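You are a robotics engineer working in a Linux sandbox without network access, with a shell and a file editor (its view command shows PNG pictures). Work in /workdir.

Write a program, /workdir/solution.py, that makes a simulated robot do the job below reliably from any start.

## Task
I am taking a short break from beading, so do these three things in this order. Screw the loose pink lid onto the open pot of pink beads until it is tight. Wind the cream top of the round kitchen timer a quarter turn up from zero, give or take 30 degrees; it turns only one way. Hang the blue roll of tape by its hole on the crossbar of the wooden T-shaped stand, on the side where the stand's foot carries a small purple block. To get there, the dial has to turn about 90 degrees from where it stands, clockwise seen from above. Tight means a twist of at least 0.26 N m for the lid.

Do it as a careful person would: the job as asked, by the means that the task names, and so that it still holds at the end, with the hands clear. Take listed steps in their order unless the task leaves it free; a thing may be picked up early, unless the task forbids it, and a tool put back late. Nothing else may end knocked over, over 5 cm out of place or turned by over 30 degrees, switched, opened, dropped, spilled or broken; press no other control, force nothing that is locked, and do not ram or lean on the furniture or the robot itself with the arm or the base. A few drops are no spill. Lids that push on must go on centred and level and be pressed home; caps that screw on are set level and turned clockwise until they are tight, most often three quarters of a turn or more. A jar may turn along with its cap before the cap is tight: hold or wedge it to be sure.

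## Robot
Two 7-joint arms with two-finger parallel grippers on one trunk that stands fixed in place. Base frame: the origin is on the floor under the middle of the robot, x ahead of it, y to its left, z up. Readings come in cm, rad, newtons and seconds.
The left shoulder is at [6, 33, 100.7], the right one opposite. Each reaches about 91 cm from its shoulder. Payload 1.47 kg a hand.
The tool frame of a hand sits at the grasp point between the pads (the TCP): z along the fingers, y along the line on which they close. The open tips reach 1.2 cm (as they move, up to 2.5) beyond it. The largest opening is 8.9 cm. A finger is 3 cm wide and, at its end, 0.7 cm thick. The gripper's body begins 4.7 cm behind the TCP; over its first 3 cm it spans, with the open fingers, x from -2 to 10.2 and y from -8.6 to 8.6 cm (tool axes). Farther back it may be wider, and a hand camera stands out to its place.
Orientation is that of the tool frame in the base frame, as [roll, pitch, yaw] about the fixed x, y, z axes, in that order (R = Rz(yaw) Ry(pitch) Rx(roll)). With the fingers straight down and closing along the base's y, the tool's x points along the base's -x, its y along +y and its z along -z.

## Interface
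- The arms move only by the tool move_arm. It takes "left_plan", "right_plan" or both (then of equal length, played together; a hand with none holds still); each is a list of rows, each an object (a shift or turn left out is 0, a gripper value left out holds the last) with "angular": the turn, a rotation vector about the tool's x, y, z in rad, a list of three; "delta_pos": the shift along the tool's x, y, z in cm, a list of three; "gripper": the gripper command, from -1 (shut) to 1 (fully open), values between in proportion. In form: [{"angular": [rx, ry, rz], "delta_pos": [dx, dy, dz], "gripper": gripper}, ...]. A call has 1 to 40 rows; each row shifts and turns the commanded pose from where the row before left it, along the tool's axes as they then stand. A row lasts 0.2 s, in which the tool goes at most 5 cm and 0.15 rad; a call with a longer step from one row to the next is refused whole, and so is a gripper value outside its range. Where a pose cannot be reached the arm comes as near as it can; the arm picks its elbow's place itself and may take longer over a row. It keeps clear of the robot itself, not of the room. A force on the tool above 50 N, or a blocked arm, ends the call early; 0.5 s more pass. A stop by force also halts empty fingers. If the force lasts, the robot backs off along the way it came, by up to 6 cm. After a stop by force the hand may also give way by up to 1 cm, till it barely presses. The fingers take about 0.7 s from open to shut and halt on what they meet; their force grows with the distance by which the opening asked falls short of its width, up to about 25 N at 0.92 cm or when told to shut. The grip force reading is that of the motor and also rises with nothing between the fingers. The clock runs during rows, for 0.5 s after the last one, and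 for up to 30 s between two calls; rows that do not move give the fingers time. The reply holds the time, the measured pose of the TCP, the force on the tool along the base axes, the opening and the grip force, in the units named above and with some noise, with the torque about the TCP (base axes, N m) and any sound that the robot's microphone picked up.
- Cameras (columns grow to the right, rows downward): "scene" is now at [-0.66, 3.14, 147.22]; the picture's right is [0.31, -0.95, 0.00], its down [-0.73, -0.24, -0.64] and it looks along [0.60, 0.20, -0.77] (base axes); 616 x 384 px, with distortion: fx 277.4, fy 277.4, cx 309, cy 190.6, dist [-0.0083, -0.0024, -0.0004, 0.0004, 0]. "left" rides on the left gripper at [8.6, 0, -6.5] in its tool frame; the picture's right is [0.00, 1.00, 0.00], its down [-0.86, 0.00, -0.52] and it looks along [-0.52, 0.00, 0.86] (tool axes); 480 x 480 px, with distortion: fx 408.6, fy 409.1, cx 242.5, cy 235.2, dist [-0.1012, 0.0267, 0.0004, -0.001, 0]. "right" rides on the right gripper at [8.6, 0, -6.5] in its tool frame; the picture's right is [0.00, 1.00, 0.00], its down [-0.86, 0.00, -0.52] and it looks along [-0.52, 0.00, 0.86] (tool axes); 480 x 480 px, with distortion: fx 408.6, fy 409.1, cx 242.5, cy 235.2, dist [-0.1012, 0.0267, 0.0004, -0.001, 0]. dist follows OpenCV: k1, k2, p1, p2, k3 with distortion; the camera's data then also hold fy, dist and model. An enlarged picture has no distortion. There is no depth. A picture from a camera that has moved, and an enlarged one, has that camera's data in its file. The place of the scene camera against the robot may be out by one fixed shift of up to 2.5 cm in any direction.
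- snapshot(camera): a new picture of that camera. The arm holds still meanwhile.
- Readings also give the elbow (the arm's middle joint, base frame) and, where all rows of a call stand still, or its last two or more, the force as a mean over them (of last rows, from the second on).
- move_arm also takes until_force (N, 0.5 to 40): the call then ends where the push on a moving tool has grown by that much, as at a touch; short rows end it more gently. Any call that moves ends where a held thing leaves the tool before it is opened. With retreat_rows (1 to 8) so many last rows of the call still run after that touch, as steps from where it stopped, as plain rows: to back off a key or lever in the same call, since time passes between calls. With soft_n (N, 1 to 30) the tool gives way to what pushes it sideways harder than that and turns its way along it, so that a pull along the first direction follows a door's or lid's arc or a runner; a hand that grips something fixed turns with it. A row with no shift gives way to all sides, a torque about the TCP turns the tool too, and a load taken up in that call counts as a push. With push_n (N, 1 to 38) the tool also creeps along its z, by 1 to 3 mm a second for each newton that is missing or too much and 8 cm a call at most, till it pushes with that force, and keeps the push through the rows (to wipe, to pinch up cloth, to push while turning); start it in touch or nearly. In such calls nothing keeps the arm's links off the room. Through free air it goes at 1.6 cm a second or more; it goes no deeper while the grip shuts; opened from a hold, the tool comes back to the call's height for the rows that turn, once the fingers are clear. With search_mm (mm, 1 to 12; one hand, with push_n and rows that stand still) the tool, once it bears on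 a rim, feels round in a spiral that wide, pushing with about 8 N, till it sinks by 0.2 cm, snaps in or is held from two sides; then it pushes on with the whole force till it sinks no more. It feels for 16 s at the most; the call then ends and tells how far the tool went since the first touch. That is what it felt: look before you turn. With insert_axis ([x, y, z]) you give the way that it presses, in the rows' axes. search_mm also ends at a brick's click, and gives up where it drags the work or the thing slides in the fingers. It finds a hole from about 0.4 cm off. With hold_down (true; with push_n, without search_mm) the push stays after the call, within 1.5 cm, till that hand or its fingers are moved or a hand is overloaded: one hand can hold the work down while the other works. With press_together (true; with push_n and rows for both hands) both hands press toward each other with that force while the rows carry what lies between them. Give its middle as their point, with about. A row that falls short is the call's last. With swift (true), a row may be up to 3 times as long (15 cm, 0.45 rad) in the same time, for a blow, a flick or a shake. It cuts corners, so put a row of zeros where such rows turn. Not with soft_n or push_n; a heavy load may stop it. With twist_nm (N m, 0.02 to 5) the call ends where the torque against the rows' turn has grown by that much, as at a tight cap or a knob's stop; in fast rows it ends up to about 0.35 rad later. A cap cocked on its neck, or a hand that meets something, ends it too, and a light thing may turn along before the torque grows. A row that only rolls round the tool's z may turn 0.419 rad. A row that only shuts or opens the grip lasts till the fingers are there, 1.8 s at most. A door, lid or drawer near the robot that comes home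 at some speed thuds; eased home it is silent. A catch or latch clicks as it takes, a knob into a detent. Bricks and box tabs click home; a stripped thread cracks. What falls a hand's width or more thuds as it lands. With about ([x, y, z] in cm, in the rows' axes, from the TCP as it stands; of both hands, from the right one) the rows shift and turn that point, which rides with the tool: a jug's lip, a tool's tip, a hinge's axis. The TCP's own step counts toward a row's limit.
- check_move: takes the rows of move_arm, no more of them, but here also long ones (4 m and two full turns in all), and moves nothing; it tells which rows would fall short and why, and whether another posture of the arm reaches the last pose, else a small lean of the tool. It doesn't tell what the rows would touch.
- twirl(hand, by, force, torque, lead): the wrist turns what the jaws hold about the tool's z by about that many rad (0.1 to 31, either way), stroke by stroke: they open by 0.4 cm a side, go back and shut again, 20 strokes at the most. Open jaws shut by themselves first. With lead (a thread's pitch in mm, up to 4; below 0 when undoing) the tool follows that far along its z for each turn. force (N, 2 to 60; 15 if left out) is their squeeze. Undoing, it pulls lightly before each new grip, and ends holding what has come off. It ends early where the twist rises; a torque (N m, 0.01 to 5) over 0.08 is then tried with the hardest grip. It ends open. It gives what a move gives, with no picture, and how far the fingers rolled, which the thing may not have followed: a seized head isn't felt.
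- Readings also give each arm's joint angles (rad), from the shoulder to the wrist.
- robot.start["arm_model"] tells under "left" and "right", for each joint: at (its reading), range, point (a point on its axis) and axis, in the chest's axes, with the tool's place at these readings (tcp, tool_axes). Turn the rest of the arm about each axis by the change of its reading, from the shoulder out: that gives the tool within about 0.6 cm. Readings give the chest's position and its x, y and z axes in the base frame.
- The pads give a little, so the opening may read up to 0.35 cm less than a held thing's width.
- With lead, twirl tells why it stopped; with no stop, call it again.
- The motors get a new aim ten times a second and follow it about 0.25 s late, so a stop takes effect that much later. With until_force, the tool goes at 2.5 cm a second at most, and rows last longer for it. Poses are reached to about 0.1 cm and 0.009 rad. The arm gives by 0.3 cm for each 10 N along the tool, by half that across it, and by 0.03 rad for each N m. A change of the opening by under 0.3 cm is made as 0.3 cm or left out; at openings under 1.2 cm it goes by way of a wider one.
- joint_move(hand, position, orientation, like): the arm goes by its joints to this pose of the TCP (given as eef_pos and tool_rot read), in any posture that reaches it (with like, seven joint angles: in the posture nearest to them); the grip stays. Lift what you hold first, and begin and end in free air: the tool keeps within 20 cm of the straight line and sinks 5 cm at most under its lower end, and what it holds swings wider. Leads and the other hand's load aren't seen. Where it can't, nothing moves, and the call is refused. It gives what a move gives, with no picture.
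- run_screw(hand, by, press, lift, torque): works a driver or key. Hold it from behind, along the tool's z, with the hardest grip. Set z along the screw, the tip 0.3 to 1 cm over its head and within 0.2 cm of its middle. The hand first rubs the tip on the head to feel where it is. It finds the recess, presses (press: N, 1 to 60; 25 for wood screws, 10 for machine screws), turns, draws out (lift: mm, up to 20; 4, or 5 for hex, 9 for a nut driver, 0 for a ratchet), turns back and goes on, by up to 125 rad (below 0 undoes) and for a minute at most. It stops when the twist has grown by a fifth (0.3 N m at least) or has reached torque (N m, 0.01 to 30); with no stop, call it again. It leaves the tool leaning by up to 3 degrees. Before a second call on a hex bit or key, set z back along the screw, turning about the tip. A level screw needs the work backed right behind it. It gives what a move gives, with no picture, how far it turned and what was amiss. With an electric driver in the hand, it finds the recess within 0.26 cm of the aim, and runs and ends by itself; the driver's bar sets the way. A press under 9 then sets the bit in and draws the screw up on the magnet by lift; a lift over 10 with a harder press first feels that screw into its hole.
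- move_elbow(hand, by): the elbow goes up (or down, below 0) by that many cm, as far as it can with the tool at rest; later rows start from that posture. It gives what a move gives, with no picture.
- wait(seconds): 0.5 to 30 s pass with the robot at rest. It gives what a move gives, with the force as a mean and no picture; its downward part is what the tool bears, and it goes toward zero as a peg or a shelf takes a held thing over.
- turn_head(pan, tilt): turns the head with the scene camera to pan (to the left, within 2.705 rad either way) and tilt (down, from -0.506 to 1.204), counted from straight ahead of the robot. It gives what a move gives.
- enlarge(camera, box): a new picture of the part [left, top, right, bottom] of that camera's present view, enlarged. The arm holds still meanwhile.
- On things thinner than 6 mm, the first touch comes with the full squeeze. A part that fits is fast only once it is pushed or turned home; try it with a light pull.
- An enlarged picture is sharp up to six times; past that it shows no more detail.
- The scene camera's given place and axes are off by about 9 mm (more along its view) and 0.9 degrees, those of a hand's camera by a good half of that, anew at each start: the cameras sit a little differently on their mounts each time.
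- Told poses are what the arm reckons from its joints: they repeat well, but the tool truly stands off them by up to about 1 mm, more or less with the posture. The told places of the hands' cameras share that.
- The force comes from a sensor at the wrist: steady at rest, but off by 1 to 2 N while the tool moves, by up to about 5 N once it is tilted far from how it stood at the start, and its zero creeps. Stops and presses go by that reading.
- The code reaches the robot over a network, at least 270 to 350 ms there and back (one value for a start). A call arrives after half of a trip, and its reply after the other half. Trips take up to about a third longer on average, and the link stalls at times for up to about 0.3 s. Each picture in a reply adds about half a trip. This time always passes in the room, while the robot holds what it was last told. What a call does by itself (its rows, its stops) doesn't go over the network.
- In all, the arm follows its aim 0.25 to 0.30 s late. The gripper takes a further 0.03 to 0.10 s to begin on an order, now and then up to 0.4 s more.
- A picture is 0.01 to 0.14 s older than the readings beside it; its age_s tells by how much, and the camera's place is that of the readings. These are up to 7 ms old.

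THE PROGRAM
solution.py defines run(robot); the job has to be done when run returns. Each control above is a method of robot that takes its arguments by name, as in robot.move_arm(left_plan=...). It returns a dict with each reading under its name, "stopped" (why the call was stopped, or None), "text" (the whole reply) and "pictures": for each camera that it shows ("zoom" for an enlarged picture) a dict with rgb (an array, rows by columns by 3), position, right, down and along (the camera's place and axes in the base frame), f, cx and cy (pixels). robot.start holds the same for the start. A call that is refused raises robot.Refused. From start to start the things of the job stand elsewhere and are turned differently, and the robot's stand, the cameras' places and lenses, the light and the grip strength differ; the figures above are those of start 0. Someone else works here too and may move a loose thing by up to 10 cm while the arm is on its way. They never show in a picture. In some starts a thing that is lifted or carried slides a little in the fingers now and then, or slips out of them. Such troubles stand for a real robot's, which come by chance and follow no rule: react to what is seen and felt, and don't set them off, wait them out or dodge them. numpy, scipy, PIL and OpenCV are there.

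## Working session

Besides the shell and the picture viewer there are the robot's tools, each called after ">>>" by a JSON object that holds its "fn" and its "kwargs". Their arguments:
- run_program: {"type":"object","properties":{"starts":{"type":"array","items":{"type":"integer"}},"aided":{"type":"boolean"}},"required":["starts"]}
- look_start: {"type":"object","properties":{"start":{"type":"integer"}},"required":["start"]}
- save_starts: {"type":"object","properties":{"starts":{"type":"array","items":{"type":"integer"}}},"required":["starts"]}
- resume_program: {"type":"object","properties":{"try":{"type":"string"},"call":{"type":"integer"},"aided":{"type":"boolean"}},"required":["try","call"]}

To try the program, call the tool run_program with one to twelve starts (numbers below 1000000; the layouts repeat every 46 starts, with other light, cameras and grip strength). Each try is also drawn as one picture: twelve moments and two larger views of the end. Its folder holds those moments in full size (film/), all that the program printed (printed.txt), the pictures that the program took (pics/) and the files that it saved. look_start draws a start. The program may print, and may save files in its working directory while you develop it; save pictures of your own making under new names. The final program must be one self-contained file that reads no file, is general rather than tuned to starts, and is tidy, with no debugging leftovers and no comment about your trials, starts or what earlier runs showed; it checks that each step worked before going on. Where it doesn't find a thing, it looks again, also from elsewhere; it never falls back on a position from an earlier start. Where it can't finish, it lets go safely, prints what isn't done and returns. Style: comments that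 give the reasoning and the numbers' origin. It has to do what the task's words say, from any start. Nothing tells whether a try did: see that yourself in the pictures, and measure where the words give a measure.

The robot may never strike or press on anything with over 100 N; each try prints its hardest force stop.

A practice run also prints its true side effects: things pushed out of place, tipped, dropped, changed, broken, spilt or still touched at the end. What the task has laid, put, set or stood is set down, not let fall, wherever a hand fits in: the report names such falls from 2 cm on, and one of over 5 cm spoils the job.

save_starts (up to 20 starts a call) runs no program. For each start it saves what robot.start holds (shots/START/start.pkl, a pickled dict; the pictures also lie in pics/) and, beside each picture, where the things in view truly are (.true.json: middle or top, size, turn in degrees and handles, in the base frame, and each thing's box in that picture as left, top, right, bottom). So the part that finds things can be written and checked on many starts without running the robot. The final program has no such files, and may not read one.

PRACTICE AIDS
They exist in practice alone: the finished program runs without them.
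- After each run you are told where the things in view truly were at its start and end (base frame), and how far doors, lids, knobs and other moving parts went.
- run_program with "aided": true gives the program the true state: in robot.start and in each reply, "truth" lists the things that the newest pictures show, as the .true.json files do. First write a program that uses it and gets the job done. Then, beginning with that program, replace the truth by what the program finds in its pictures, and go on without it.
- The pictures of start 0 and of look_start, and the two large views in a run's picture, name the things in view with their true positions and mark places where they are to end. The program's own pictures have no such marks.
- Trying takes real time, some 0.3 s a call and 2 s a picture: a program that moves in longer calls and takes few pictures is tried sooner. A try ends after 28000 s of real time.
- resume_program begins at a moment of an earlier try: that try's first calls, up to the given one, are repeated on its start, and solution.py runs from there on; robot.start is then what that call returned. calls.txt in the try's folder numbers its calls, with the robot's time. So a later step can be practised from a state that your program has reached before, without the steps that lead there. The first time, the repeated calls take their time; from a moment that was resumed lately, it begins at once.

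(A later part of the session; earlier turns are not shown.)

```bash
cd /workdir && cat src/a_geo.py src/b_arm.py
```

```text
"""Close the bead pot, wind the kitchen timer and hang up the roll of tape.

The head camera finds the things and the hand cameras measure them from close by, in both
cases by fitting a model of the thing to the picture.  Grasps are chosen by playing many
candidate routes through a model of the arm and keeping the one with the most room.
Lengths are in cm, angles in rad, and a pose is a 4 x 4 matrix in the base frame.
"""
import itertools
import math
from dataclasses import dataclass, replace

import cv2
import numpy as np
from scipy import ndimage, optimize
from scipy.spatial.transform import Rotation

DEG = math.pi / 180
UP = np.array([0.0, 0.0, 1.0])

# Sizes of the things, as measured on them.  Heights count from the table top.
TABLE = 75.0
POT_RADIUS, POT_HEIGHT = 2.6, 6.0
LID_RADIUS, LID_HEIGHT = 2.45, 1.2
LID_LOOSE, LID_TIGHT = 5.4, 5.1           # the lid's lower edge: set on the neck, screwed home
TIMER_RADIUS, TIMER_BASE, TIMER_HEIGHT = 3.1, 3.4, 6.2
TAPE_RADIUS, TAPE_HOLE, TAPE_WIDTH = 5.6, 3.8, 2.5
FOOT_RADIUS, FOOT_HEIGHT = 5.0, 1.3
POST_RADIUS, POST_HEIGHT = 1.0, 20.3
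BAR_RADIUS, BAR_REACH, BAR_HEIGHT = 0.6, 8.5, 17.2

FULL_GAP = 8.9
FINGER_WIDTH = 3.0


class Unfinished(Exception):
    """An attempt at a step has failed; the message says how."""


# --------------------------------------------------------------------------- geometry
# All helpers take single values or stacks of them, so that candidates go through at once.

def vec(x, y, z):
    return np.stack(np.broadcast_arrays(x, y, z), -1).astype(float)


def level(heading):
    """The level unit vector that points along a heading."""
    return vec(np.cos(heading), np.sin(heading), 0)


def heading_of(v):
    return np.arctan2(v[..., 1], v[..., 0])


def length(v):
    return np.linalg.norm(v, axis=-1)


def unit(v):
    return v / np.maximum(length(v), 1e-9)[..., None]


def shift(v):
    v = np.asarray(v, float)
    T = np.tile(np.eye(4), v.shape[:-1] + (1, 1))
    T[..., :3, 3] = v
    return T


def turn(rotvec):
    w = np.asarray(rotvec, float)
    T = shift(np.zeros_like(w))
    T[..., :3, :3] = Rotation.from_rotvec(w.reshape(-1, 3)).as_matrix().reshape(w.shape + (3,))
    return T


def rotvec_of(T):
    R = T[..., :3, :3]
    return Rotation.from_matrix(R.reshape(-1, 3, 3)).as_rotvec().reshape(R.shape[:-1])


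def inverse(T):
    return np.linalg.inv(T)


def origin(T):
    return T[..., :3, 3]


def carry(T, points):
    """Points given in the frame T, in the base frame."""
    return points @ np.swapaxes(T[..., :3, :3], -1, -2) + origin(T)[..., None, :]


def backed(T, distance):
    return T @ shift(vec(0, 0, -np.asarray(distance)))


def raised(T, height):
    return shift(vec(0, 0, height)) @ T


def swung(T, centre, angle):
    """T turned about the vertical through centre, anticlockwise seen from above."""
    return shift(centre) @ turn(vec(0, 0, angle)) @ shift(-centre) @ T


def hand_pose(point, heading, lean=0.0, reach=0.0):
    """A tool pose with point lying reach beyond the TCP.

    The camera's side of the hand faces along heading.  At lean 0 the fingers point down; a
    positive lean tips the hand over to the camera's side, about the line on which it closes.
    """
    tipped = turn(vec(0, lean, 0)) @ np.diag([1.0, -1.0, -1.0, 1.0])
    return backed(shift(point) @ turn(vec(0, 0, heading)) @ tipped, reach)


def between(A, B, fraction):
    """The pose part of the way from A to B, along a straight line and the shortest turn."""
    T = A @ turn(fraction * rotvec_of(inverse(A) @ B))
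    T[..., :3, 3] = origin(A) + fraction * (origin(B) - origin(A))
    return T


def steps_needed(A, B, step, angle):
    far = np.max(length(origin(B) - origin(A))) / step
    return max(1, math.ceil(max(far, np.max(length(rotvec_of(inverse(A) @ B))) / angle)))


def route_of(*poses):
    """Stacks of poses, one for each waypoint, as an array [candidate, waypoint, 4, 4]."""
    return np.stack(np.broadcast_arrays(*poses), -3).reshape(-1, len(poses), 4, 4)


def options(*choices):
    """Every combination of the choices, as one array for each of them."""
    return [np.array(column) for column in zip(*itertools.product(*choices))]


def ring(radius, height, count):
    return radius * level(np.arange(count) * 2 * math.pi / count) + height * UP


# --------------------------------------------------------------------------- the arm

def tip_reach(gap):
    """How far the finger tips stand beyond the TCP: 1.2 cm when open, 2.5 cm near shut.

    Each finger swings on a 5.5 cm link that stands 3.55 cm outward when the hand is open.
    """
    outward = 3.55 - (FULL_GAP - gap) / 2
    return 1.2 + math.sqrt(5.5 ** 2 - outward ** 2) - math.sqrt(5.5 ** 2 - 3.55 ** 2)


FINGER_BALLS, LINK_BALLS = 18, 9      # the first and the last of an arm's balls


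def hand_balls(gap):
    """Balls (x, y, z, radius) in the tool frame that cover the hand, the fingers first."""
    tip, side = tip_reach(gap), gap / 2
    balls = [(x, s * (side + thick), tip - back, 0.7) for s in (1, -1) for x in (-0.9, 0, 0.9)
             for back, thick in ((0.6, 0.35), (1.7, 0.65), (2.9, 0.65))]
    for s in (1, -1):
        balls += [(x, s * (side + out), tip - back, 1.0) for x in (-0.7, 0.7)
                  for back, out in ((4.5, 1.0), (6.0, 2.4), (7.6, 3.9))]  # the finger's links
        balls += [(0, s * 2.8, -7.3, 2.7), (0, s * 2.1, -10.5, 3.4), (0, s * 1.5, -14.0, 4.1)]
    balls += [(0, 0, -7.3, 2.7), (0, -1, -17.5, 4.7), (0, 0, -21.5, 4.7), (0, 0, -25.5, 4.9)]
    balls += [(9.2, 0, -8.65, 2.3), (6.0, 0, -11.0, 1.9), (-4.1, 0, -10.0, 2.3)]  # camera, mounts
    return np.array(balls)


class Arm:
    """Kinematics and bulk of one arm, for stacks of postures."""

    def __init__(self, start, side):
        model = start["arm_model"][side]
        chest = shift(start["chest position"])
        chest[:3, :3] = np.array(start["chest axes"]).T
        self.at = np.array(model["at"])
        self.low, self.high = np.array(model["range"]).T
        self.points = carry(chest, np.array(model["point"]))
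        self.axes = unit(np.array(model["axis"]) @ chest[:3, :3].T)
        self.tool = chest @ shift(model["tcp"]) @ turn(
            Rotation.from_matrix(np.array(model["tool_axes"]).T).as_rotvec())
        self.twists = np.zeros((7, 4, 4))
        self.twists[:, :3, :3] = np.cross(np.eye(3), self.axes[:, None])
        self.twists[:, :3, 3] = np.cross(self.points, self.axes)
        self.shoulder, _, upper, elbow, wrist = self.points[:5]
        corner = wrist - (wrist - elbow) @ self.axes[4] * self.axes[4]
        self.upper_arm = np.array([(self.shoulder + upper) / 2, upper, elbow])
        self.forearm = corner + np.linspace(0, 1, 6)[:, None] * (wrist - corner)

    def links(self, q):
        """How each link has moved from the model's posture, [posture, link, 4, 4]."""
        d = (q - self.at)[..., None, None]
        T = np.eye(4) + np.sin(d) * self.twists + (1 - np.cos(d)) * (self.twists @ self.twists)
        for i in range(1, 7):
            T[:, i] = T[:, i - 1] @ T[:, i]
        return T

    def pose(self, q):
        return self.links(q)[:, 6] @ self.tool

    def solve(self, q, goal, rounds):
        """Postures at goal by the least joint motion from q, which is how the robot follows
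        rows too, and whether each got there."""
        for remaining in range(rounds, -1, -1):
            T = self.links(q)
            tool = T[:, 6] @ self.tool
            # 30 cm, a link's length, weighs as much as 1 rad.
            error = np.concatenate([(origin(goal) - origin(tool)) / 30,
                                    rotvec_of(goal @ inverse(tool))], -1)
            arrived = length(error) < 0.004
            if not remaining or arrived.all():
                return q, arrived
            axes = np.einsum("nijk,ik->nij", T[..., :3, :3], self.axes)
            points = np.einsum("nijk,ik->nij", T[..., :3, :3], self.points) + origin(T)
            Jt = np.concatenate([np.cross(axes, origin(tool)[:, None] - points) / 30, axes], -1)
            normal = np.swapaxes(Jt, 1, 2) @ Jt + 1e-3 * np.eye(6)
            step = (Jt @ np.linalg.solve(normal, error[..., None]))[..., 0]
            step /= np.maximum(1, np.abs(step).max(-1, keepdims=True) / 0.5)
            q = np.clip(q + step, self.low, self.high)

    def seeds(self, goal):
        """Elbow-up postures from which to solve for goal: the wrist bent either way and the
        elbow swung to either side, with the last joint turned to suit."""
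        toward = (origin(backed(goal, 25.0)) - self.shoulder) * (1, 1, 0)
        pan = heading_of(toward) * np.sign(self.axes[0, 2])
        shapes = np.array([[0, 0.3, 0, 1.7, 0, 1.3, 0], [0, 0.5, 0, 1.4, 0, -0.7, 0],
                           [0.4, 0.5, -0.6, 1.8, 1.2, 1.2, 0], [-0.4, 0.5, 0.6, 1.8, -1.2, 1.2, 0],
                           [0.4, 0.5, -0.6, 1.8, -1.2, 1.2, 0], [-0.4, 0.5, 0.6, 1.8, 1.2, 1.2, 0]])
        q = np.repeat(shapes[None], len(goal), 0)
        q[..., 0] += pan[:, None]
        q = q.reshape(-1, 7)
        rest = inverse(self.pose(q)) @ np.repeat(goal, len(shapes), 0)
        roll = np.arctan2(rest[:, 1, 0] - rest[:, 0, 1], rest[:, 0, 0] + rest[:, 1, 1])
        q[:, 6] = roll * np.sign(self.axes[6] @ self.tool[:3, 2])
        return np.clip(q, self.low, self.high), np.repeat(np.arange(len(goal)), len(shapes))

    def slack(self, q):
        """How far a posture is from a joint's stop, a stretched elbow (which is straight at
        0.4 rad) or a straight wrist, where small moves of the tool need large ones of joints."""
        stops = np.minimum(q - self.low, self.high - q).min(-1)
        return np.minimum(np.minimum(stops, q[:, 3] - 0.45), np.abs(q[:, 5]))

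    def balls(self, q, in_tool):
        """Centres and radii of the balls in_tool and of those that cover the links."""
        T = self.links(q)
        centres = [carry(T[:, 6] @ self.tool, in_tool[:, :3]),
                   carry(T[:, 3], self.forearm), carry(T[:, 2], self.upper_arm)]
        radii = np.r_[in_tool[:, 3], 6.0, 6.0, 6.0, 6.0, 6.5, 7.0, 7.0, 7.0, 7.0]
        return np.concatenate(centres, 1), radii


# --------------------------------------------------------------------------- planning

def to_segment(points, a, b):
    along = np.clip((points - a) @ (b - a) / ((b - a) @ (b - a)), 0, 1)
    return length(points - a - along[..., None] * (b - a))


def to_column(points, centre, radius, height):
    """Distance to a cylinder that stands on the table."""
    side = length(points[..., :2] - centre[:2]) - radius
    top = points[..., 2] - TABLE - height
    return np.hypot(np.maximum(side, 0), np.maximum(top, 0)) + np.minimum(np.maximum(side, top), 0)


COLUMNS = {"pot": [(POT_RADIUS, LID_LOOSE + LID_HEIGHT)], "lid": [(LID_RADIUS, LID_HEIGHT)],
           "timer": [(TIMER_RADIUS, TIMER_HEIGHT)], "tape": [(TAPE_RADIUS, TAPE_WIDTH)],
           "stand": [(FOOT_RADIUS, FOOT_HEIGHT + 1.0), (POST_RADIUS, POST_HEIGHT)],
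           "hung tape": [(TAPE_RADIUS - 1.0, BAR_HEIGHT + 2.5)]}


@dataclass
class Room:
    """What a hand has to keep clear of.  Each thing's frame lies in the middle of its foot;
    the stand's x axis points along the half of the bar that is to take the tape."""
    things: dict
    table: object = None
    other_arm: tuple = None
    doubt: float = 0.0       # by how much the things' places may be off

    def without(self, *names):
        kept = {name: T for name, T in self.things.items() if name not in names}
        return replace(self, things=kept)

    def to_things(self, centres):
        nearest = np.full(centres.shape[:-1], 99.0)
        for name, T in self.things.items():
            for radius, height in COLUMNS[name]:
                lifted = height + max(0.0, T[2, 3] - TABLE)
                nearest = np.minimum(nearest, to_column(centres, origin(T), radius, lifted))
        if "stand" in self.things:
            ends = carry(self.things["stand"], vec((-8.0, 8.0), 0, BAR_HEIGHT))
            nearest = np.minimum(nearest, to_segment(centres, *ends) - BAR_RADIUS - 0.1)
        return nearest - self.doubt

    def clearance(self, centres, radii):
        """The least gap between each posture's balls and anything known."""
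        nearest = self.to_things(centres)
        # Trunk and head fit within 15 cm of the robot's middle; each arm stands on a column.
        nearest = np.minimum(nearest, length(centres[..., :2]) - 15.0)
        to_columns = to_column(np.abs(centres[:, :-LINK_BALLS]), vec(6, 33, 0), 10.0, 34.0)
        nearest[:, :-LINK_BALLS] = np.minimum(nearest[:, :-LINK_BALLS], to_columns)
        if self.other_arm is not None:
            for centre, radius in zip(*self.other_arm):
                nearest = np.minimum(nearest, length(centres - centre) - radius)
        # The table's height is known exactly, so the hand may work close to it; the links,
        # whose shape is only roughly known, keep farther off everything.
        above = centres[..., 2] - TABLE + 1.5
        above[:, :FINGER_BALLS] += 1.5
        gaps = np.minimum(nearest, above) - radii
        gaps[:, -LINK_BALLS:] -= 1.5
        return gaps.min(-1)

    def crowding(self, centres, radii):
        """How deep each posture dips toward clutter.  Its height is not known, so this is a
        cost and not a bar; trays, tubs and jars on a work table are mostly under 7 cm."""
        if self.table is None:
            return np.zeros(len(centres))
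        top = np.maximum(centres[..., 2] - TABLE - 7.0, 0)
        gap = np.hypot(self.table.to_clutter(centres), top) - radii
        return np.maximum(1.0 - gap[:, FINGER_BALLS:].min(-1), 0)


def play(arm, q, routes, room, balls):
    """Follow routes from the postures q.  Gives a penalty for each, infinite where the arm
    can't follow or would touch something, and the postures at their ends."""
    # An elbow in its usual place, high over the line to the hand, is safest and nearest.
    unusual = 0.5 * q[:, 2] ** 2 + 0.05 * q[:, 4] ** 2
    q, count = q.copy(), len(q)
    room_left, slack, crowding = np.full(count, 99.0), np.full(count, 9.0), np.zeros(count)
    live = np.arange(count)
    for leg in range(routes.shape[1]):
        A, B = routes[:, max(leg - 1, 0)], routes[:, leg]
        steps = steps_needed(A[live], B[live], 2.5, 0.2)
        for fraction in np.arange(1, steps + 1) / steps:
            q[live], arrived = arm.solve(q[live], between(A[live], B[live], fraction), 4)
            bulk = arm.balls(q[live], balls)
            room_left[live] = np.minimum(room_left[live], room.clearance(*bulk))
            crowding[live] = np.maximum(crowding[live], room.crowding(*bulk))
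            slack[live] = np.minimum(slack[live], arm.slack(q[live]))
            live = live[arrived & (room_left[live] > 0.4) & (slack[live] > 0.12)]
            if not len(live):
                return np.full(count, np.inf), q
    penalty = np.full(count, np.inf)
    penalty[live] = (np.maximum(3.0 - room_left, 0) ** 2 + 0.5 * crowding + unusual
                     + 20 * np.maximum(0.5 - slack, 0) ** 2)[live]
    return penalty, q


def postures(arm, goals):
    """The distinct postures that reach each of goals, and which goal each belongs to."""
    q, which = arm.seeds(goals)
    q, arrived = arm.solve(q, goals[which], 25)
    q, which = q[arrived], which[arrived]
    _, first = np.unique(np.c_[which, np.round(q / 0.7)], axis=0, return_index=True)
    return q[first], which[first]


def rate(arm, routes, room, balls):
    """For each route the least penalty with which it can be run, and the posture to start in."""
    penalty, start = np.full(len(routes), np.inf), np.zeros((len(routes), 7))
    q, which = postures(arm, routes[:, 0])
    if len(q):
        played, _ = play(arm, q, routes[which], room, balls)
        for i in np.argsort(-played):
            penalty[which[i]], start[which[i]] = played[i], q[i]
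    return penalty, start


def joint_path(arm, q0, q1, room, balls):
    """Postures through which straight joint moves lead from q0 to q1 with room to spare.

    Two trees of postures grow from the ends until they meet; then corners are cut.
    """
    ends, radii = arm.balls(np.array([q0, q1]), balls)
    end_room, end_lowest = room.clearance(ends, radii), (ends[..., 2] - radii).min(-1)

    def free(a, b):
        q = np.linspace(a, b, math.ceil(np.abs(b - a).max() / 0.04) + 1)
        centres, _ = arm.balls(q, balls)
        # Away from its ends, the path keeps 4 cm from known things and 14 cm over the table.
        away = length(centres[:, None] - ends).max(-1)
        needed = np.minimum((end_room - 0.3 + 0.1 * away).min(-1), 4.0)
        floor = np.minimum((end_lowest - 1.0 + 0.25 * away).min(-1), TABLE + 14.0)
        return ((room.clearance(centres, radii) > needed).all()
                and ((centres[..., 2] - radii).min(-1) > floor).all()
                and centres[..., 0].min() > -20.0 and np.abs(centres[..., 1]).max() < 82.0)

    def lineage(tree, i):
        return [tree[i][0]] + (lineage(tree, tree[i][1]) if i else [])

    if free(q0, q1):
        return [q1]
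    random, trees = np.random.default_rng(0), ([(q0, 0)], [(q1, 0)])
    for attempt in range(1200):
        grown, other = trees[attempt % 2], trees[1 - attempt % 2]
        aim = q0 + random.random(7) * (q1 - q0) + random.normal(0, 0.25 + attempt / 1500, 7)
        aim[1] -= 0.4 * random.random()  # a raised shoulder is the likeliest way over things
        aim = np.clip(aim, arm.low + 0.1, arm.high - 0.1)
        i = int(np.argmin([length(q - aim) for q, _ in grown]))
        new = grown[i][0] + (aim - grown[i][0]) * min(1.0, 0.7 / length(aim - grown[i][0]))
        if not free(grown[i][0], new):
            continue
        grown.append((new, i))
        j = int(np.argmin([length(q - new) for q, _ in other]))
        if free(new, other[j][0]):
            rest = lineage(grown, len(grown) - 1)[::-1] + lineage(other, j)
            rest, path = rest[::-1] if attempt % 2 else rest, []
            while len(rest) > 1:
                rest = rest[next((k for k in range(len(rest) - 1, 1, -1)
                                  if free(rest[0], rest[k])), 1):]
                path.append(rest[0])
            return path
    raise Unfinished("found no free way for the arm")
```

```bash
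cd /workdir && cat src/c_vision.py
```

```text
# --------------------------------------------------------------------------- seeing
# Each thing is modelled as a few cylinders of one colour.  It is found where that colour
# drops all along the model's outline, and measured by fitting the outline to those drops.

@dataclass
class Cylinder:
    radius: float
    low: float
    high: float
    edge: str = "outside"     # or the "bore" that one looks through, or the "mouth" of a hole
    lying: bool = False       # along the thing's x axis at the bar's height, not along its z


# The sizes are those of the coloured parts, allowing for their rounded edges.
FOOT, POST = Cylinder(4.92, 0.1, FOOT_HEIGHT), Cylinder(0.9, 6.0, 19.8)
MODELS = {
    "lid": ("pink", [Cylinder(2.46, 0.12, 1.22)]),
    "pot": ("pink", [Cylinder(2.45, 4.82, 5.0), Cylinder(2.15, 4.82, 5.0, "bore")]),   # its collar
    "beads": ("pink", [Cylinder(2.2, 0.3, 2.4)]),
    "closed pot": ("pink", [Cylinder(2.47, 4.82, LID_TIGHT + 1.35)]),
    "timer": ("cream", [Cylinder(3.06, 3.6, 5.58)]),          # its top, up to the dome
    "tape": ("blue", [Cylinder(TAPE_RADIUS, 0, TAPE_WIDTH), Cylinder(4.1, 0, TAPE_WIDTH, "mouth")]),
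    "stand": ("wood", [FOOT, POST, Cylinder(BAR_RADIUS, -BAR_REACH, BAR_REACH, lying=True)]),
    "post": ("wood", [FOOT, POST]),
}
PLAIN_TOPS = ("lid", "closed pot", "timer")

# Hue and its spread in degrees, and the saturation that the things show at the least.
TINTS = {"pink": (333, 26, 0.35), "blue": (222, 28, 0.4), "wood": (35, 22, 0.3),
         "purple": (300, 22, 0.35)}


def outline(name, eye, count):
    """Points round the model's cylinders as seen from eye, in the thing's frame: where each
    lies, the way the edge runs, the way out of the colour, and whether it is on the outline."""
    columns = []
    for part in MODELS[name][1]:
        T = shift(BAR_HEIGHT * UP) @ turn(vec(0, math.pi / 2, 0)) if part.lying else np.eye(4)
        seen_from = carry(inverse(T), eye[:, None])
        facing = np.arccos(np.minimum(part.radius / length(seen_from[..., :2]), 1))
        around = np.linspace(-math.pi, math.pi, round(count * part.radius / 2.5), endpoint=False)
        radial, sees_wall = level(heading_of(seen_from) + around), np.abs(around) < facing
        pieces = []
        for z, up in ((part.low, -1), (part.high, 1)):
            # A rim is on the outline where just one of its wall and its end face is in sight.
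            sees_end = (seen_from[..., 2] - z) * up > 0
            shown = {"outside": sees_end ^ sees_wall, "bore": sees_end == sees_wall,
                     "mouth": sees_end}[part.edge]
            out = radial + up * UP if part.edge == "outside" else -radial
            pieces.append((part.radius * radial + z * UP, np.cross(UP, radial), out, shown))
        if part.edge == "outside":
            rows = round(count * (part.high - part.low) / 20)
            z = np.linspace(part.low, part.high, 2 * rows + 1)[1::2, None]
            for side in (1, -1):
                radial = level(heading_of(seen_from) + side * facing)
                pieces.append((part.radius * radial + z * UP, UP, radial, facing > 0))
        for points, along, out, shown in pieces:
            along, out = (np.broadcast_to(v, points.shape) @ T[:3, :3].T for v in (along, out))
            columns.append((carry(T, points), along, out, np.broadcast_to(shown, out.shape[:-1])))
    return [np.concatenate(column, 1) for column in zip(*columns)]


class View:
    """A picture with its camera.  mount corrects the camera's told pose, in its own frame."""

    def __init__(self, picture, camera, mount):
        self.camera = camera
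        self.told = shift(picture["position"])
        self.told[:3, :3] = np.array([picture[axis] for axis in ("right", "down", "along")]).T
        self.pose = self.told @ mount
        self.focal = np.array([picture["f"], picture.get("fy", picture["f"])])
        self.centre = np.array([picture["cx"], picture["cy"]])
        self.distortion = picture.get("dist", np.zeros(5))
        self.size = np.array(picture["rgb"].shape[1::-1])

        # Most of a picture is grey table, which shows the camera's colour cast.
        self.rgb = cv2.GaussianBlur(picture["rgb"].astype(np.float32), (0, 0), 0.7)
        grey = self.rgb[::4, ::4].reshape(-1, 3)
        grey = grey[(np.ptp(grey, axis=1) < 0.25 * grey.max(1)) & (grey.min(1) > 40)]
        if len(grey) > 500:
            self.rgb /= np.median(grey / grey[:, 1:2], 0)
        self.hue, saturation, value = cv2.split(cv2.cvtColor(self.rgb, cv2.COLOR_RGB2HSV))
        self.chroma = saturation * value
        self.saturation = self.chroma / (value + 12)    # the colour of dark pixels is mostly grain
        self.tints = {}

    def tint(self, colour):
        """How strongly each pixel shows a colour: 1 or more higher on the thing than beside it."""
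        if colour not in self.tints and colour == "cream":
            # Too pale to tell by its hue, but a third or more brighter than the table.
            light = np.log(self.rgb[..., 1] + 10)
            light = (light - np.median(light)) / 0.3
            pale = np.clip((0.42 - self.saturation) / 0.15, 0, 1)
            self.tints[colour] = np.minimum(light, pale * light)
        elif colour not in self.tints:
            hue, spread, least = TINTS[colour]
            off = ((self.hue - hue + 180) % 360 - 180) / spread
            self.tints[colour] = self.saturation / least * np.maximum(1 - off ** 4, 0)
        return self.tints[colour]

    def project(self, points):
        """The pixels at which points appear, and the pixels per cm there."""
        local = (points - origin(self.pose)) @ self.pose[:3, :3]
        depth = np.maximum(local[..., 2], 0.1)
        x, y = np.clip(local[..., 0] / depth, -2, 2), np.clip(local[..., 1] / depth, -2, 2)
        k1, k2, p1, p2, _ = self.distortion
        r2 = x * x + y * y
        scale = 1 + k1 * r2 + k2 * r2 * r2 + 2 * (p1 * y + p2 * x)
        bent = np.stack([x * scale + p2 * r2, y * scale + p1 * r2], -1)
        return bent * self.focal + self.centre, self.focal[0] / depth

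    def shows(self, pixels):
        return ((pixels > 2) & (pixels < self.size - 3)).all(-1)

    def colour_at(self, colour, points):
        """Whether each of points is in the picture and has that colour."""
        pixels, _ = self.project(points)
        return self.shows(pixels) & (sample(self.tint(colour), pixels) > 0.5)

    def trace(self, name, frames, count):
        """The model's outline for each of frames: its points in the thing's frame, their pixels,
        outward normals and pixels per cm, and which of them count."""
        eye = carry(inverse(frames), origin(self.pose)[None])[:, 0]
        points, along, out, shown = outline(name, eye, count)
        pixels, scale = self.project(carry(frames, points))
        along, out = (self.project(carry(frames, points + 0.02 * v))[0] - pixels
                      for v in (along, out))
        normals = unit(along[..., ::-1] * (1, -1))
        normals *= np.sign((normals * out).sum(-1, keepdims=True))
        return points, pixels, normals, scale, shown

    def scores(self, name, frames, margin):
        """For each of frames, the mean drop of the colour within margin cm of the outline."""
        tint, scores = self.tint(MODELS[name][0]), []
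        for first in range(0, len(frames), 1000):
            _, pixels, normals, scale, shown = self.trace(name, frames[first:first + 1000], 12)
            step = normals * np.maximum(margin * scale, 1.5)[..., None]
            *inner, outer = (sample(tint, pixels + k * step) for k in (-1, -1 / 3, 1 / 3, 1))
            # The greatest of three, or the pot's thin collar would slip between the samples.
            drop = np.clip(np.max(inner, 0) - outer, -1, 1)
            scores.append((drop * (shown & self.shows(pixels))).sum(-1) / shown.sum(-1))
        return np.concatenate(scores)

    def edges(self, name, frame, reach):
        """Look for the colour's steepest drop within reach cm of each point of the outline.
        Gives the points that have one, their normals and the drops' pixels, and how many points
        could have had one."""
        points, pixels, normals, scale, shown = (a[0] for a in self.trace(name, frame[None], 60))
        keep = shown & self.shows(pixels)
        points, pixels, normals, scale = points[keep], pixels[keep], normals[keep], scale[keep]
        colour = MODELS[name][0]

        def across(image, offsets):
            return sample(image, pixels[:, None] + offsets[..., None] * normals[:, None])

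        offsets = np.maximum(reach * scale, 2.0)[:, None] * np.linspace(-1, 1, 41)
        drop = across(self.tint(colour), offsets - 1.5) - across(self.tint(colour), offsets + 1.5)
        rows, best = np.arange(len(points)), np.argmax(drop * np.hamming(81)[20:61], 1)
        found = (drop[rows, best] > 0.22) & (best > 0) & (best < 40)

        # The edge lies halfway down the drop, taken in a measure that blur mixes in proportion.
        offsets = offsets[rows, best, None] + np.linspace(-2.5, 2.5, 11)
        slope = across(self.rgb[..., 1] if colour == "cream" else self.chroma, offsets)
        inside = (slope - slope[:, -1:]) / np.maximum(slope[:, :1] - slope[:, -1:], 1)
        offset = offsets[:, 0] + 0.5 * (np.clip(inside, 0, 1).sum(1) - 0.5)
        pixels = pixels + offset[:, None] * normals
        return points[found], normals[found], pixels[found], max(len(rows), 0.6 * shown.sum())


def sample(image, pixels):
    return ndimage.map_coordinates(image, [pixels[..., 1], pixels[..., 0]], order=1, mode="nearest")


@dataclass
class Sighting:
    name: str
    views: list
    frame: np.ndarray
    freedom: tuple           # by about how much it may be off: shifts and turns in its own frame
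    share: float = 0.0       # of its outline that was found in the pictures


FIXED = (0, 0, 0, 0, 0, 0)


def on_table(name, doubt):
    """The freedom of a thing that stands on the table, seen with that doubt about its height."""
    return 5, 5, doubt, 0, 0, 1 if name == "stand" else 0


def fit(sightings, mount=np.eye(4), mount_freedom=FIXED, reach=0.8):
    """Fit the sightings' frames to their views, and with mount_freedom also the camera's mount,
    which is returned."""
    starts = [sighting.frame for sighting in sightings] + [mount]
    spreads = np.array([sighting.freedom for sighting in sightings] + [mount_freedom], float)
    looks = [(sighting, view) for sighting in sightings for view in sighting.views]

    def place(x):
        amounts = np.zeros_like(spreads)
        amounts[spreads > 0] = x * spreads[spreads > 0]
        *frames, placed = starts @ shift(amounts[:, :3]) @ turn(amounts[:, 3:])
        for sighting, frame in zip(sightings, frames):
            sighting.frame = frame
        if any(mount_freedom):
            for _, view in looks:
                view.pose = view.told @ placed
        return placed

    def misses():
        for (sighting, view), (points, normals, pixels, _) in zip(looks, edges):
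            seen, scale = view.project(carry(sighting.frame, points))
            # An edge is good to half a pixel, and the models to 0.03 cm.
            yield ((seen - pixels) * normals).sum(-1) / np.hypot(0.5, 0.03 * scale)

    def cost(x):
        # Stray edges count little, and neighbours err alike, so that ten count as one.
        place(x)
        off = np.concatenate(list(misses())) / tolerance
        return np.r_[np.sign(off) * tolerance * np.sqrt(np.log1p(off ** 2) / 10), x]

    x = np.zeros(np.count_nonzero(spreads))
    for within in (reach, reach, reach / 2, 0.2, 0.15):
        place(x)
        edges = [view.edges(sighting.name, sighting.frame, within) for sighting, view in looks]
        tolerance = max(1.5, 8 * within)
        x = optimize.least_squares(cost, x, max_nfev=12).x
    mount = place(x)
    for sighting in sightings:
        sighting.share = 0.0
    for (sighting, view), off, (*_, possible) in zip(looks, misses(), edges):
        share = (np.abs(off) < 2.5).sum() / possible
        if sighting.name in PLAIN_TOPS:     # tells them from a ring or a heap of like size
            colour, (part,) = MODELS[sighting.name]
            top = np.r_[ring(0.8, part.high, 6), ring(1.7, part.high, 12)]
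            share *= view.colour_at(colour, carry(sighting.frame, top)).mean()
        sighting.share += share / len(sighting.views)
    return mount


def best_of(view, name, frames, freedom, margin=0.5):
    """The best fit of a model from the likeliest of frames."""
    scores, sightings = view.scores(name, frames, margin), []
    for _ in range(2):
        frame = frames[np.argmax(scores)]
        sightings.append(Sighting(name, [view], frame, freedom))
        fit(sightings[-1:])
        if sightings[-1].share > 0.8:
            break
        scores[length(origin(frames) - origin(frame)) < 1.2] = -1
    return max(sightings, key=lambda sighting: sighting.share)


def grid(frame, span, step):
    x, y = options(*[np.arange(-span, span + 0.01, step)] * 2)
    return shift(vec(x, y, 0)) @ frame


def measure(view, name, guess, span, doubt):
    """The best sighting of a thing on the table within span cm of guess."""
    frames = grid(shift(origin(guess) * (1, 1, 0) + TABLE * UP), span, 0.6)
    if name == "stand":
        post = frames[np.argmax(view.scores("post", frames, 0.5))]
        frames = grid(post, 0.8, 0.4)[:, None] @ turn(vec(0, 0, np.arange(0, 180, 3) * DEG))
    sighting = best_of(view, name, frames.reshape(-1, 4, 4), on_table(name, doubt))
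    sighting.frame = grounded(sighting.frame)
    return sighting


def grounded(frame):
    return raised(frame, TABLE - frame[2, 3])


def facing_purple(view, stand):
    """The stand's frame with its x axis to the side of the purple block; None if that's hidden."""
    spots = np.concatenate([ring(r, FOOT_HEIGHT + 0.5, 60) for r in np.arange(1.5, 4.8, 0.4)])
    along = spots[view.colour_at("purple", carry(stand, spots)), 0]
    if len(along) < 6 or abs(along.mean()) < 1.0:
        return None
    return stand @ turn(vec(0, 0, math.pi * (along.mean() < 0)))


class Table:
    """A map of the table top: where it is bare, and where other things lie on it."""
    CELL, CORNER, SHAPE = 0.25, np.array([15.0, -75.0]), (380, 600)

    def __init__(self, views, things):
        rows, columns = np.indices(self.SHAPE) * self.CELL + self.CORNER[:, None, None]
        points = vec(rows, columns, TABLE)
        marked = np.ones(self.SHAPE, bool)
        for view in views:      # the later ones are sharper
            pixels, scale = view.project(points)
            shown = view.shows(pixels)
            marked[shown] = sample(self.marks(view, np.median(scale[shown])), pixels[shown]) > 0.5

        # The job's things are followed one by one, so the map leaves them out.
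        eye, own = origin(views[0].pose), np.zeros(self.SHAPE, bool)
        for height in np.arange(0, POST_HEIGHT, 1.0):
            sight_line = points + (eye - points) * height / (eye[2] - TABLE)
            own |= Room(things).to_things(sight_line) < 1.3
        patches, _ = ndimage.label(ndimage.binary_opening(own | ~marked, iterations=5))
        bare = patches == np.argmax(np.bincount(patches[own & (patches > 0)]))
        hull = cv2.convexHull(np.argwhere(bare)[:, ::-1].astype(np.int32))
        top = cv2.fillConvexPoly(np.zeros(self.SHAPE, np.uint8), hull, 1) > 0
        top = ndimage.binary_erosion(top, iterations=8)      # its edge is no clutter
        self.from_clutter = ndimage.distance_transform_edt(bare | ~top) * self.CELL
        self.from_unusable = ndimage.distance_transform_edt(bare) * self.CELL

    @staticmethod
    def marks(view, scale):
        """Pixels that stand out from the table, whose shades and shadows change gently."""
        logs = np.log(view.rgb + 10)
        fine = cv2.GaussianBlur(logs, (0, 0), 0.08 * scale)
        detail = fine - cv2.GaussianBlur(logs, (0, 0), 0.6 * scale)
        coloured = (np.ptp(detail, axis=2) > 0.07) | (view.saturation > 0.3)
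        return (coloured | (np.abs(detail[..., 1]) > 0.09)).astype(np.float32)

    def lookup(self, distances, points):
        cells = np.clip((points[..., :2] - self.CORNER) / self.CELL, 0, np.array(self.SHAPE) - 1)
        return distances[cells[..., 0].astype(int), cells[..., 1].astype(int)]

    def to_clutter(self, points):
        return self.lookup(self.from_clutter, points)

    def to_unusable(self, points):
        """The distance to clutter or to the table's edge."""
        return self.lookup(self.from_unusable, points)


class Eyes:
    """The three cameras.  Each gives frames in the middle of a thing's foot, or None."""
    # How far the cameras may sit from their told poses: the robot's own figures.
    HAND_MOUNT = (0.35, 0.35, 0.6, 0.01, 0.01, 0.01)
    HEAD_MOUNT = (1.5, 1.5, 2.0, 0.015, 0.015, 0.015)
    # A thing in full view shows nine tenths of its outline; a look-alike shows a third.
    SURE, ENOUGH = 0.72, 0.42

    def __init__(self, body):
        self.body = body
        self.mounts = {camera: np.eye(4) for camera in ("scene", "left", "right")}
        self.doubts = {"scene": 2.5, "left": 0.7, "right": 0.7}   # of heights, until calibrated
        self.ruled_out = []      # names and places at which a close look found nothing

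    def snapshot(self, camera):
        picture = self.body.call("snapshot", camera=camera)["pictures"][camera]
        return View(picture, camera, self.mounts[camera])

    def enlarged(self, overview, point, radius):
        middle, scale = overview.project(point)
        half = np.minimum(radius * scale * overview.size / overview.size[1], overview.size / 2)
        middle = np.clip(middle, half, overview.size - half)
        box = np.r_[middle - half, middle + half].astype(int).tolist()
        picture = self.body.call("enlarge", camera=overview.camera, box=box)["pictures"]["zoom"]
        return View(picture, overview.camera, self.mounts[overview.camera])

    def inspect(self, overview, name, guess, span):
        """The sighting of a thing in an enlargement of the place where it is thought to be."""
        height, radius = (10, 17) if name == "stand" else (2, 11)
        view = self.enlarged(overview, origin(guess) + height * UP, radius)
        return measure(view, name, guess, span, self.doubts[view.camera])

    def search(self, overview, name, last_seen):
        """Look closer where the thing last was, and then at the table's likeliest places."""
        places = shift(vec(*options(np.arange(20, 98), np.arange(-66, 67)), TABLE))
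        places = places[overview.shows(overview.project(origin(places))[0])]
        scores = overview.scores({"pot": "beads", "stand": "post"}.get(name, name), places, 0.7)
        best, guess = None, last_seen
        for _ in range(5):
            if guess is None:
                guess = places[np.argmax(scores)]
                scores[length(origin(places) - origin(guess)) < 5] = -1
            sighting, guess = self.inspect(overview, name, guess, 3.6), None
            if sighting.share > self.SURE:
                return sighting
            if not any(name == other and length(place - origin(sighting.frame)) < 3
                       for other, place in self.ruled_out):
                best = max(best or sighting, sighting, key=lambda sighting: sighting.share)
        return best if best and best.share > self.ENOUGH else None

    def close_up(self, side, name, guess):
        """The sighting by the hand's camera within 11 cm of guess: as far as it may have been
        moved."""
        sighting = measure(self.snapshot(side), name, guess, 11.0, self.doubts[side])
        if sighting.share > 0.55 or name == "stand" and sighting.share > self.ENOUGH:
            return sighting
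        self.ruled_out.append((name, origin(guess)))
        return None

    def calibrate(self, side, name, views, guess):
        """Find how the hand's camera sits from several views of a thing; gives its frame."""
        sighting = Sighting(name, views, guess, on_table(name, 0))
        mount = fit([sighting], np.eye(4), self.HAND_MOUNT, reach=1.5)
        if sighting.share < 0.82:
            raise Unfinished(f"the views of the {name} do not agree")
        self.mounts[side], self.doubts[side] = mount, 0.12
        return sighting.frame

    def align_head(self, things):
        """Find how the head's camera sits, from the lid and the tape, which the hands have
        measured, and from the stand, whose height tells the camera's shift from its turn."""
        overview = self.snapshot("scene")
        sightings = [self.inspect(overview, name, things[name], 6.6)
                     for name in ("lid", "tape", "stand")]
        *flat, stand = sightings
        errors = [origin(sighting.frame) - origin(things[sighting.name]) for sighting in flat]
        if length(errors[0] - errors[1]) > 3.5 or min(s.share for s in sightings) < 0.3:
            raise Unfinished("head and hands do not agree on where things are")
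        back = shift(-np.mean(errors, 0))
        for sighting in flat:
            sighting.frame, sighting.freedom = things[sighting.name], (0.1, 0.1, 0, 0, 0, 0)
        stand.frame, stand.freedom = back @ stand.frame, on_table("stand", 0)
        mount = fit(sightings, inverse(overview.told) @ back @ overview.pose, self.HEAD_MOUNT, 2.0)
        if min(sighting.share for sighting in sightings) < 0.5:
            raise Unfinished("head and hands do not agree on where things are")
        self.mounts["scene"], self.doubts["scene"] = mount, 0.3

    def table(self, things):
        overview = self.snapshot("scene")
        parts = [self.enlarged(overview, vec(x, y, TABLE), 19.0)
                 for x, y in itertools.product((74, 45), (22, -28))]
        return Table([overview] + parts, things)

    def held(self, view, name, guess, tips):
        """The sighting of a thing in the hand.  It is taken to lie as it was grasped, unless it
        fits better after a slide and a tip about the line between the pads, by one of tips."""
        still = Sighting(name, [view], guess, (0.2, 0.2, 0.02, 0.005, 0.005, 0))
        fit([still], reach=0.4)
        tool = self.body.pose(view.camera)
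        x, z, angle = options(*[np.arange(-1.5, 1.6, 0.5)] * 2, tips)
        frames = tool @ shift(vec(x, 0, z)) @ turn(vec(0, angle, 0)) @ inverse(tool) @ guess
        slid = best_of(view, name, frames, (1, 1, 1, 0.3, 0.3, 0), margin=0.35)
        return slid if slid.share > still.share + 0.08 else still

    def lid_and_pot(self, lid_guess, pot_guess):
        """The held lid and the pot from one picture, in which the camera's errors cancel."""
        view = self.snapshot("right")
        lid = self.held(view, "lid", lid_guess, np.arange(-24, 25, 8) * DEG)
        if lid.share < 0.55:
            raise Unfinished("the lid is not seen in the hand")
        pot = measure(view, "pot", pot_guess, 6.0, 0.05)
        return lid.frame, pot.frame if pot.share > 0.55 else None

    def tape_in_hand(self, guess):
        tape = self.held(self.snapshot("left"), "tape", guess, np.arange(-40, 41, 5) * DEG)
        return tape.frame if tape.share > self.ENOUGH else guess

    def tape_hangs(self, stand):
        """Whether the head sees the tape hang from the right half of the bar."""
        view = self.enlarged(self.snapshot("scene"), origin(stand) + 12 * UP, 17)
        along, askew = options(np.arange(2.0, 8.2, 0.4), np.arange(-48, 49, 6) * DEG)
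        frames = (stand @ shift(vec(along, 0, BAR_HEIGHT + BAR_RADIUS - TAPE_HOLE))
                  @ turn(vec(0, 0, askew)) @ turn(vec(0, math.pi / 2, 0))
                  @ shift(-TAPE_WIDTH / 2 * UP))
        return best_of(view, "tape", frames, (0.3, 0.3, 0.3, 0.1, 0.1, 0)).share > self.ENOUGH
```

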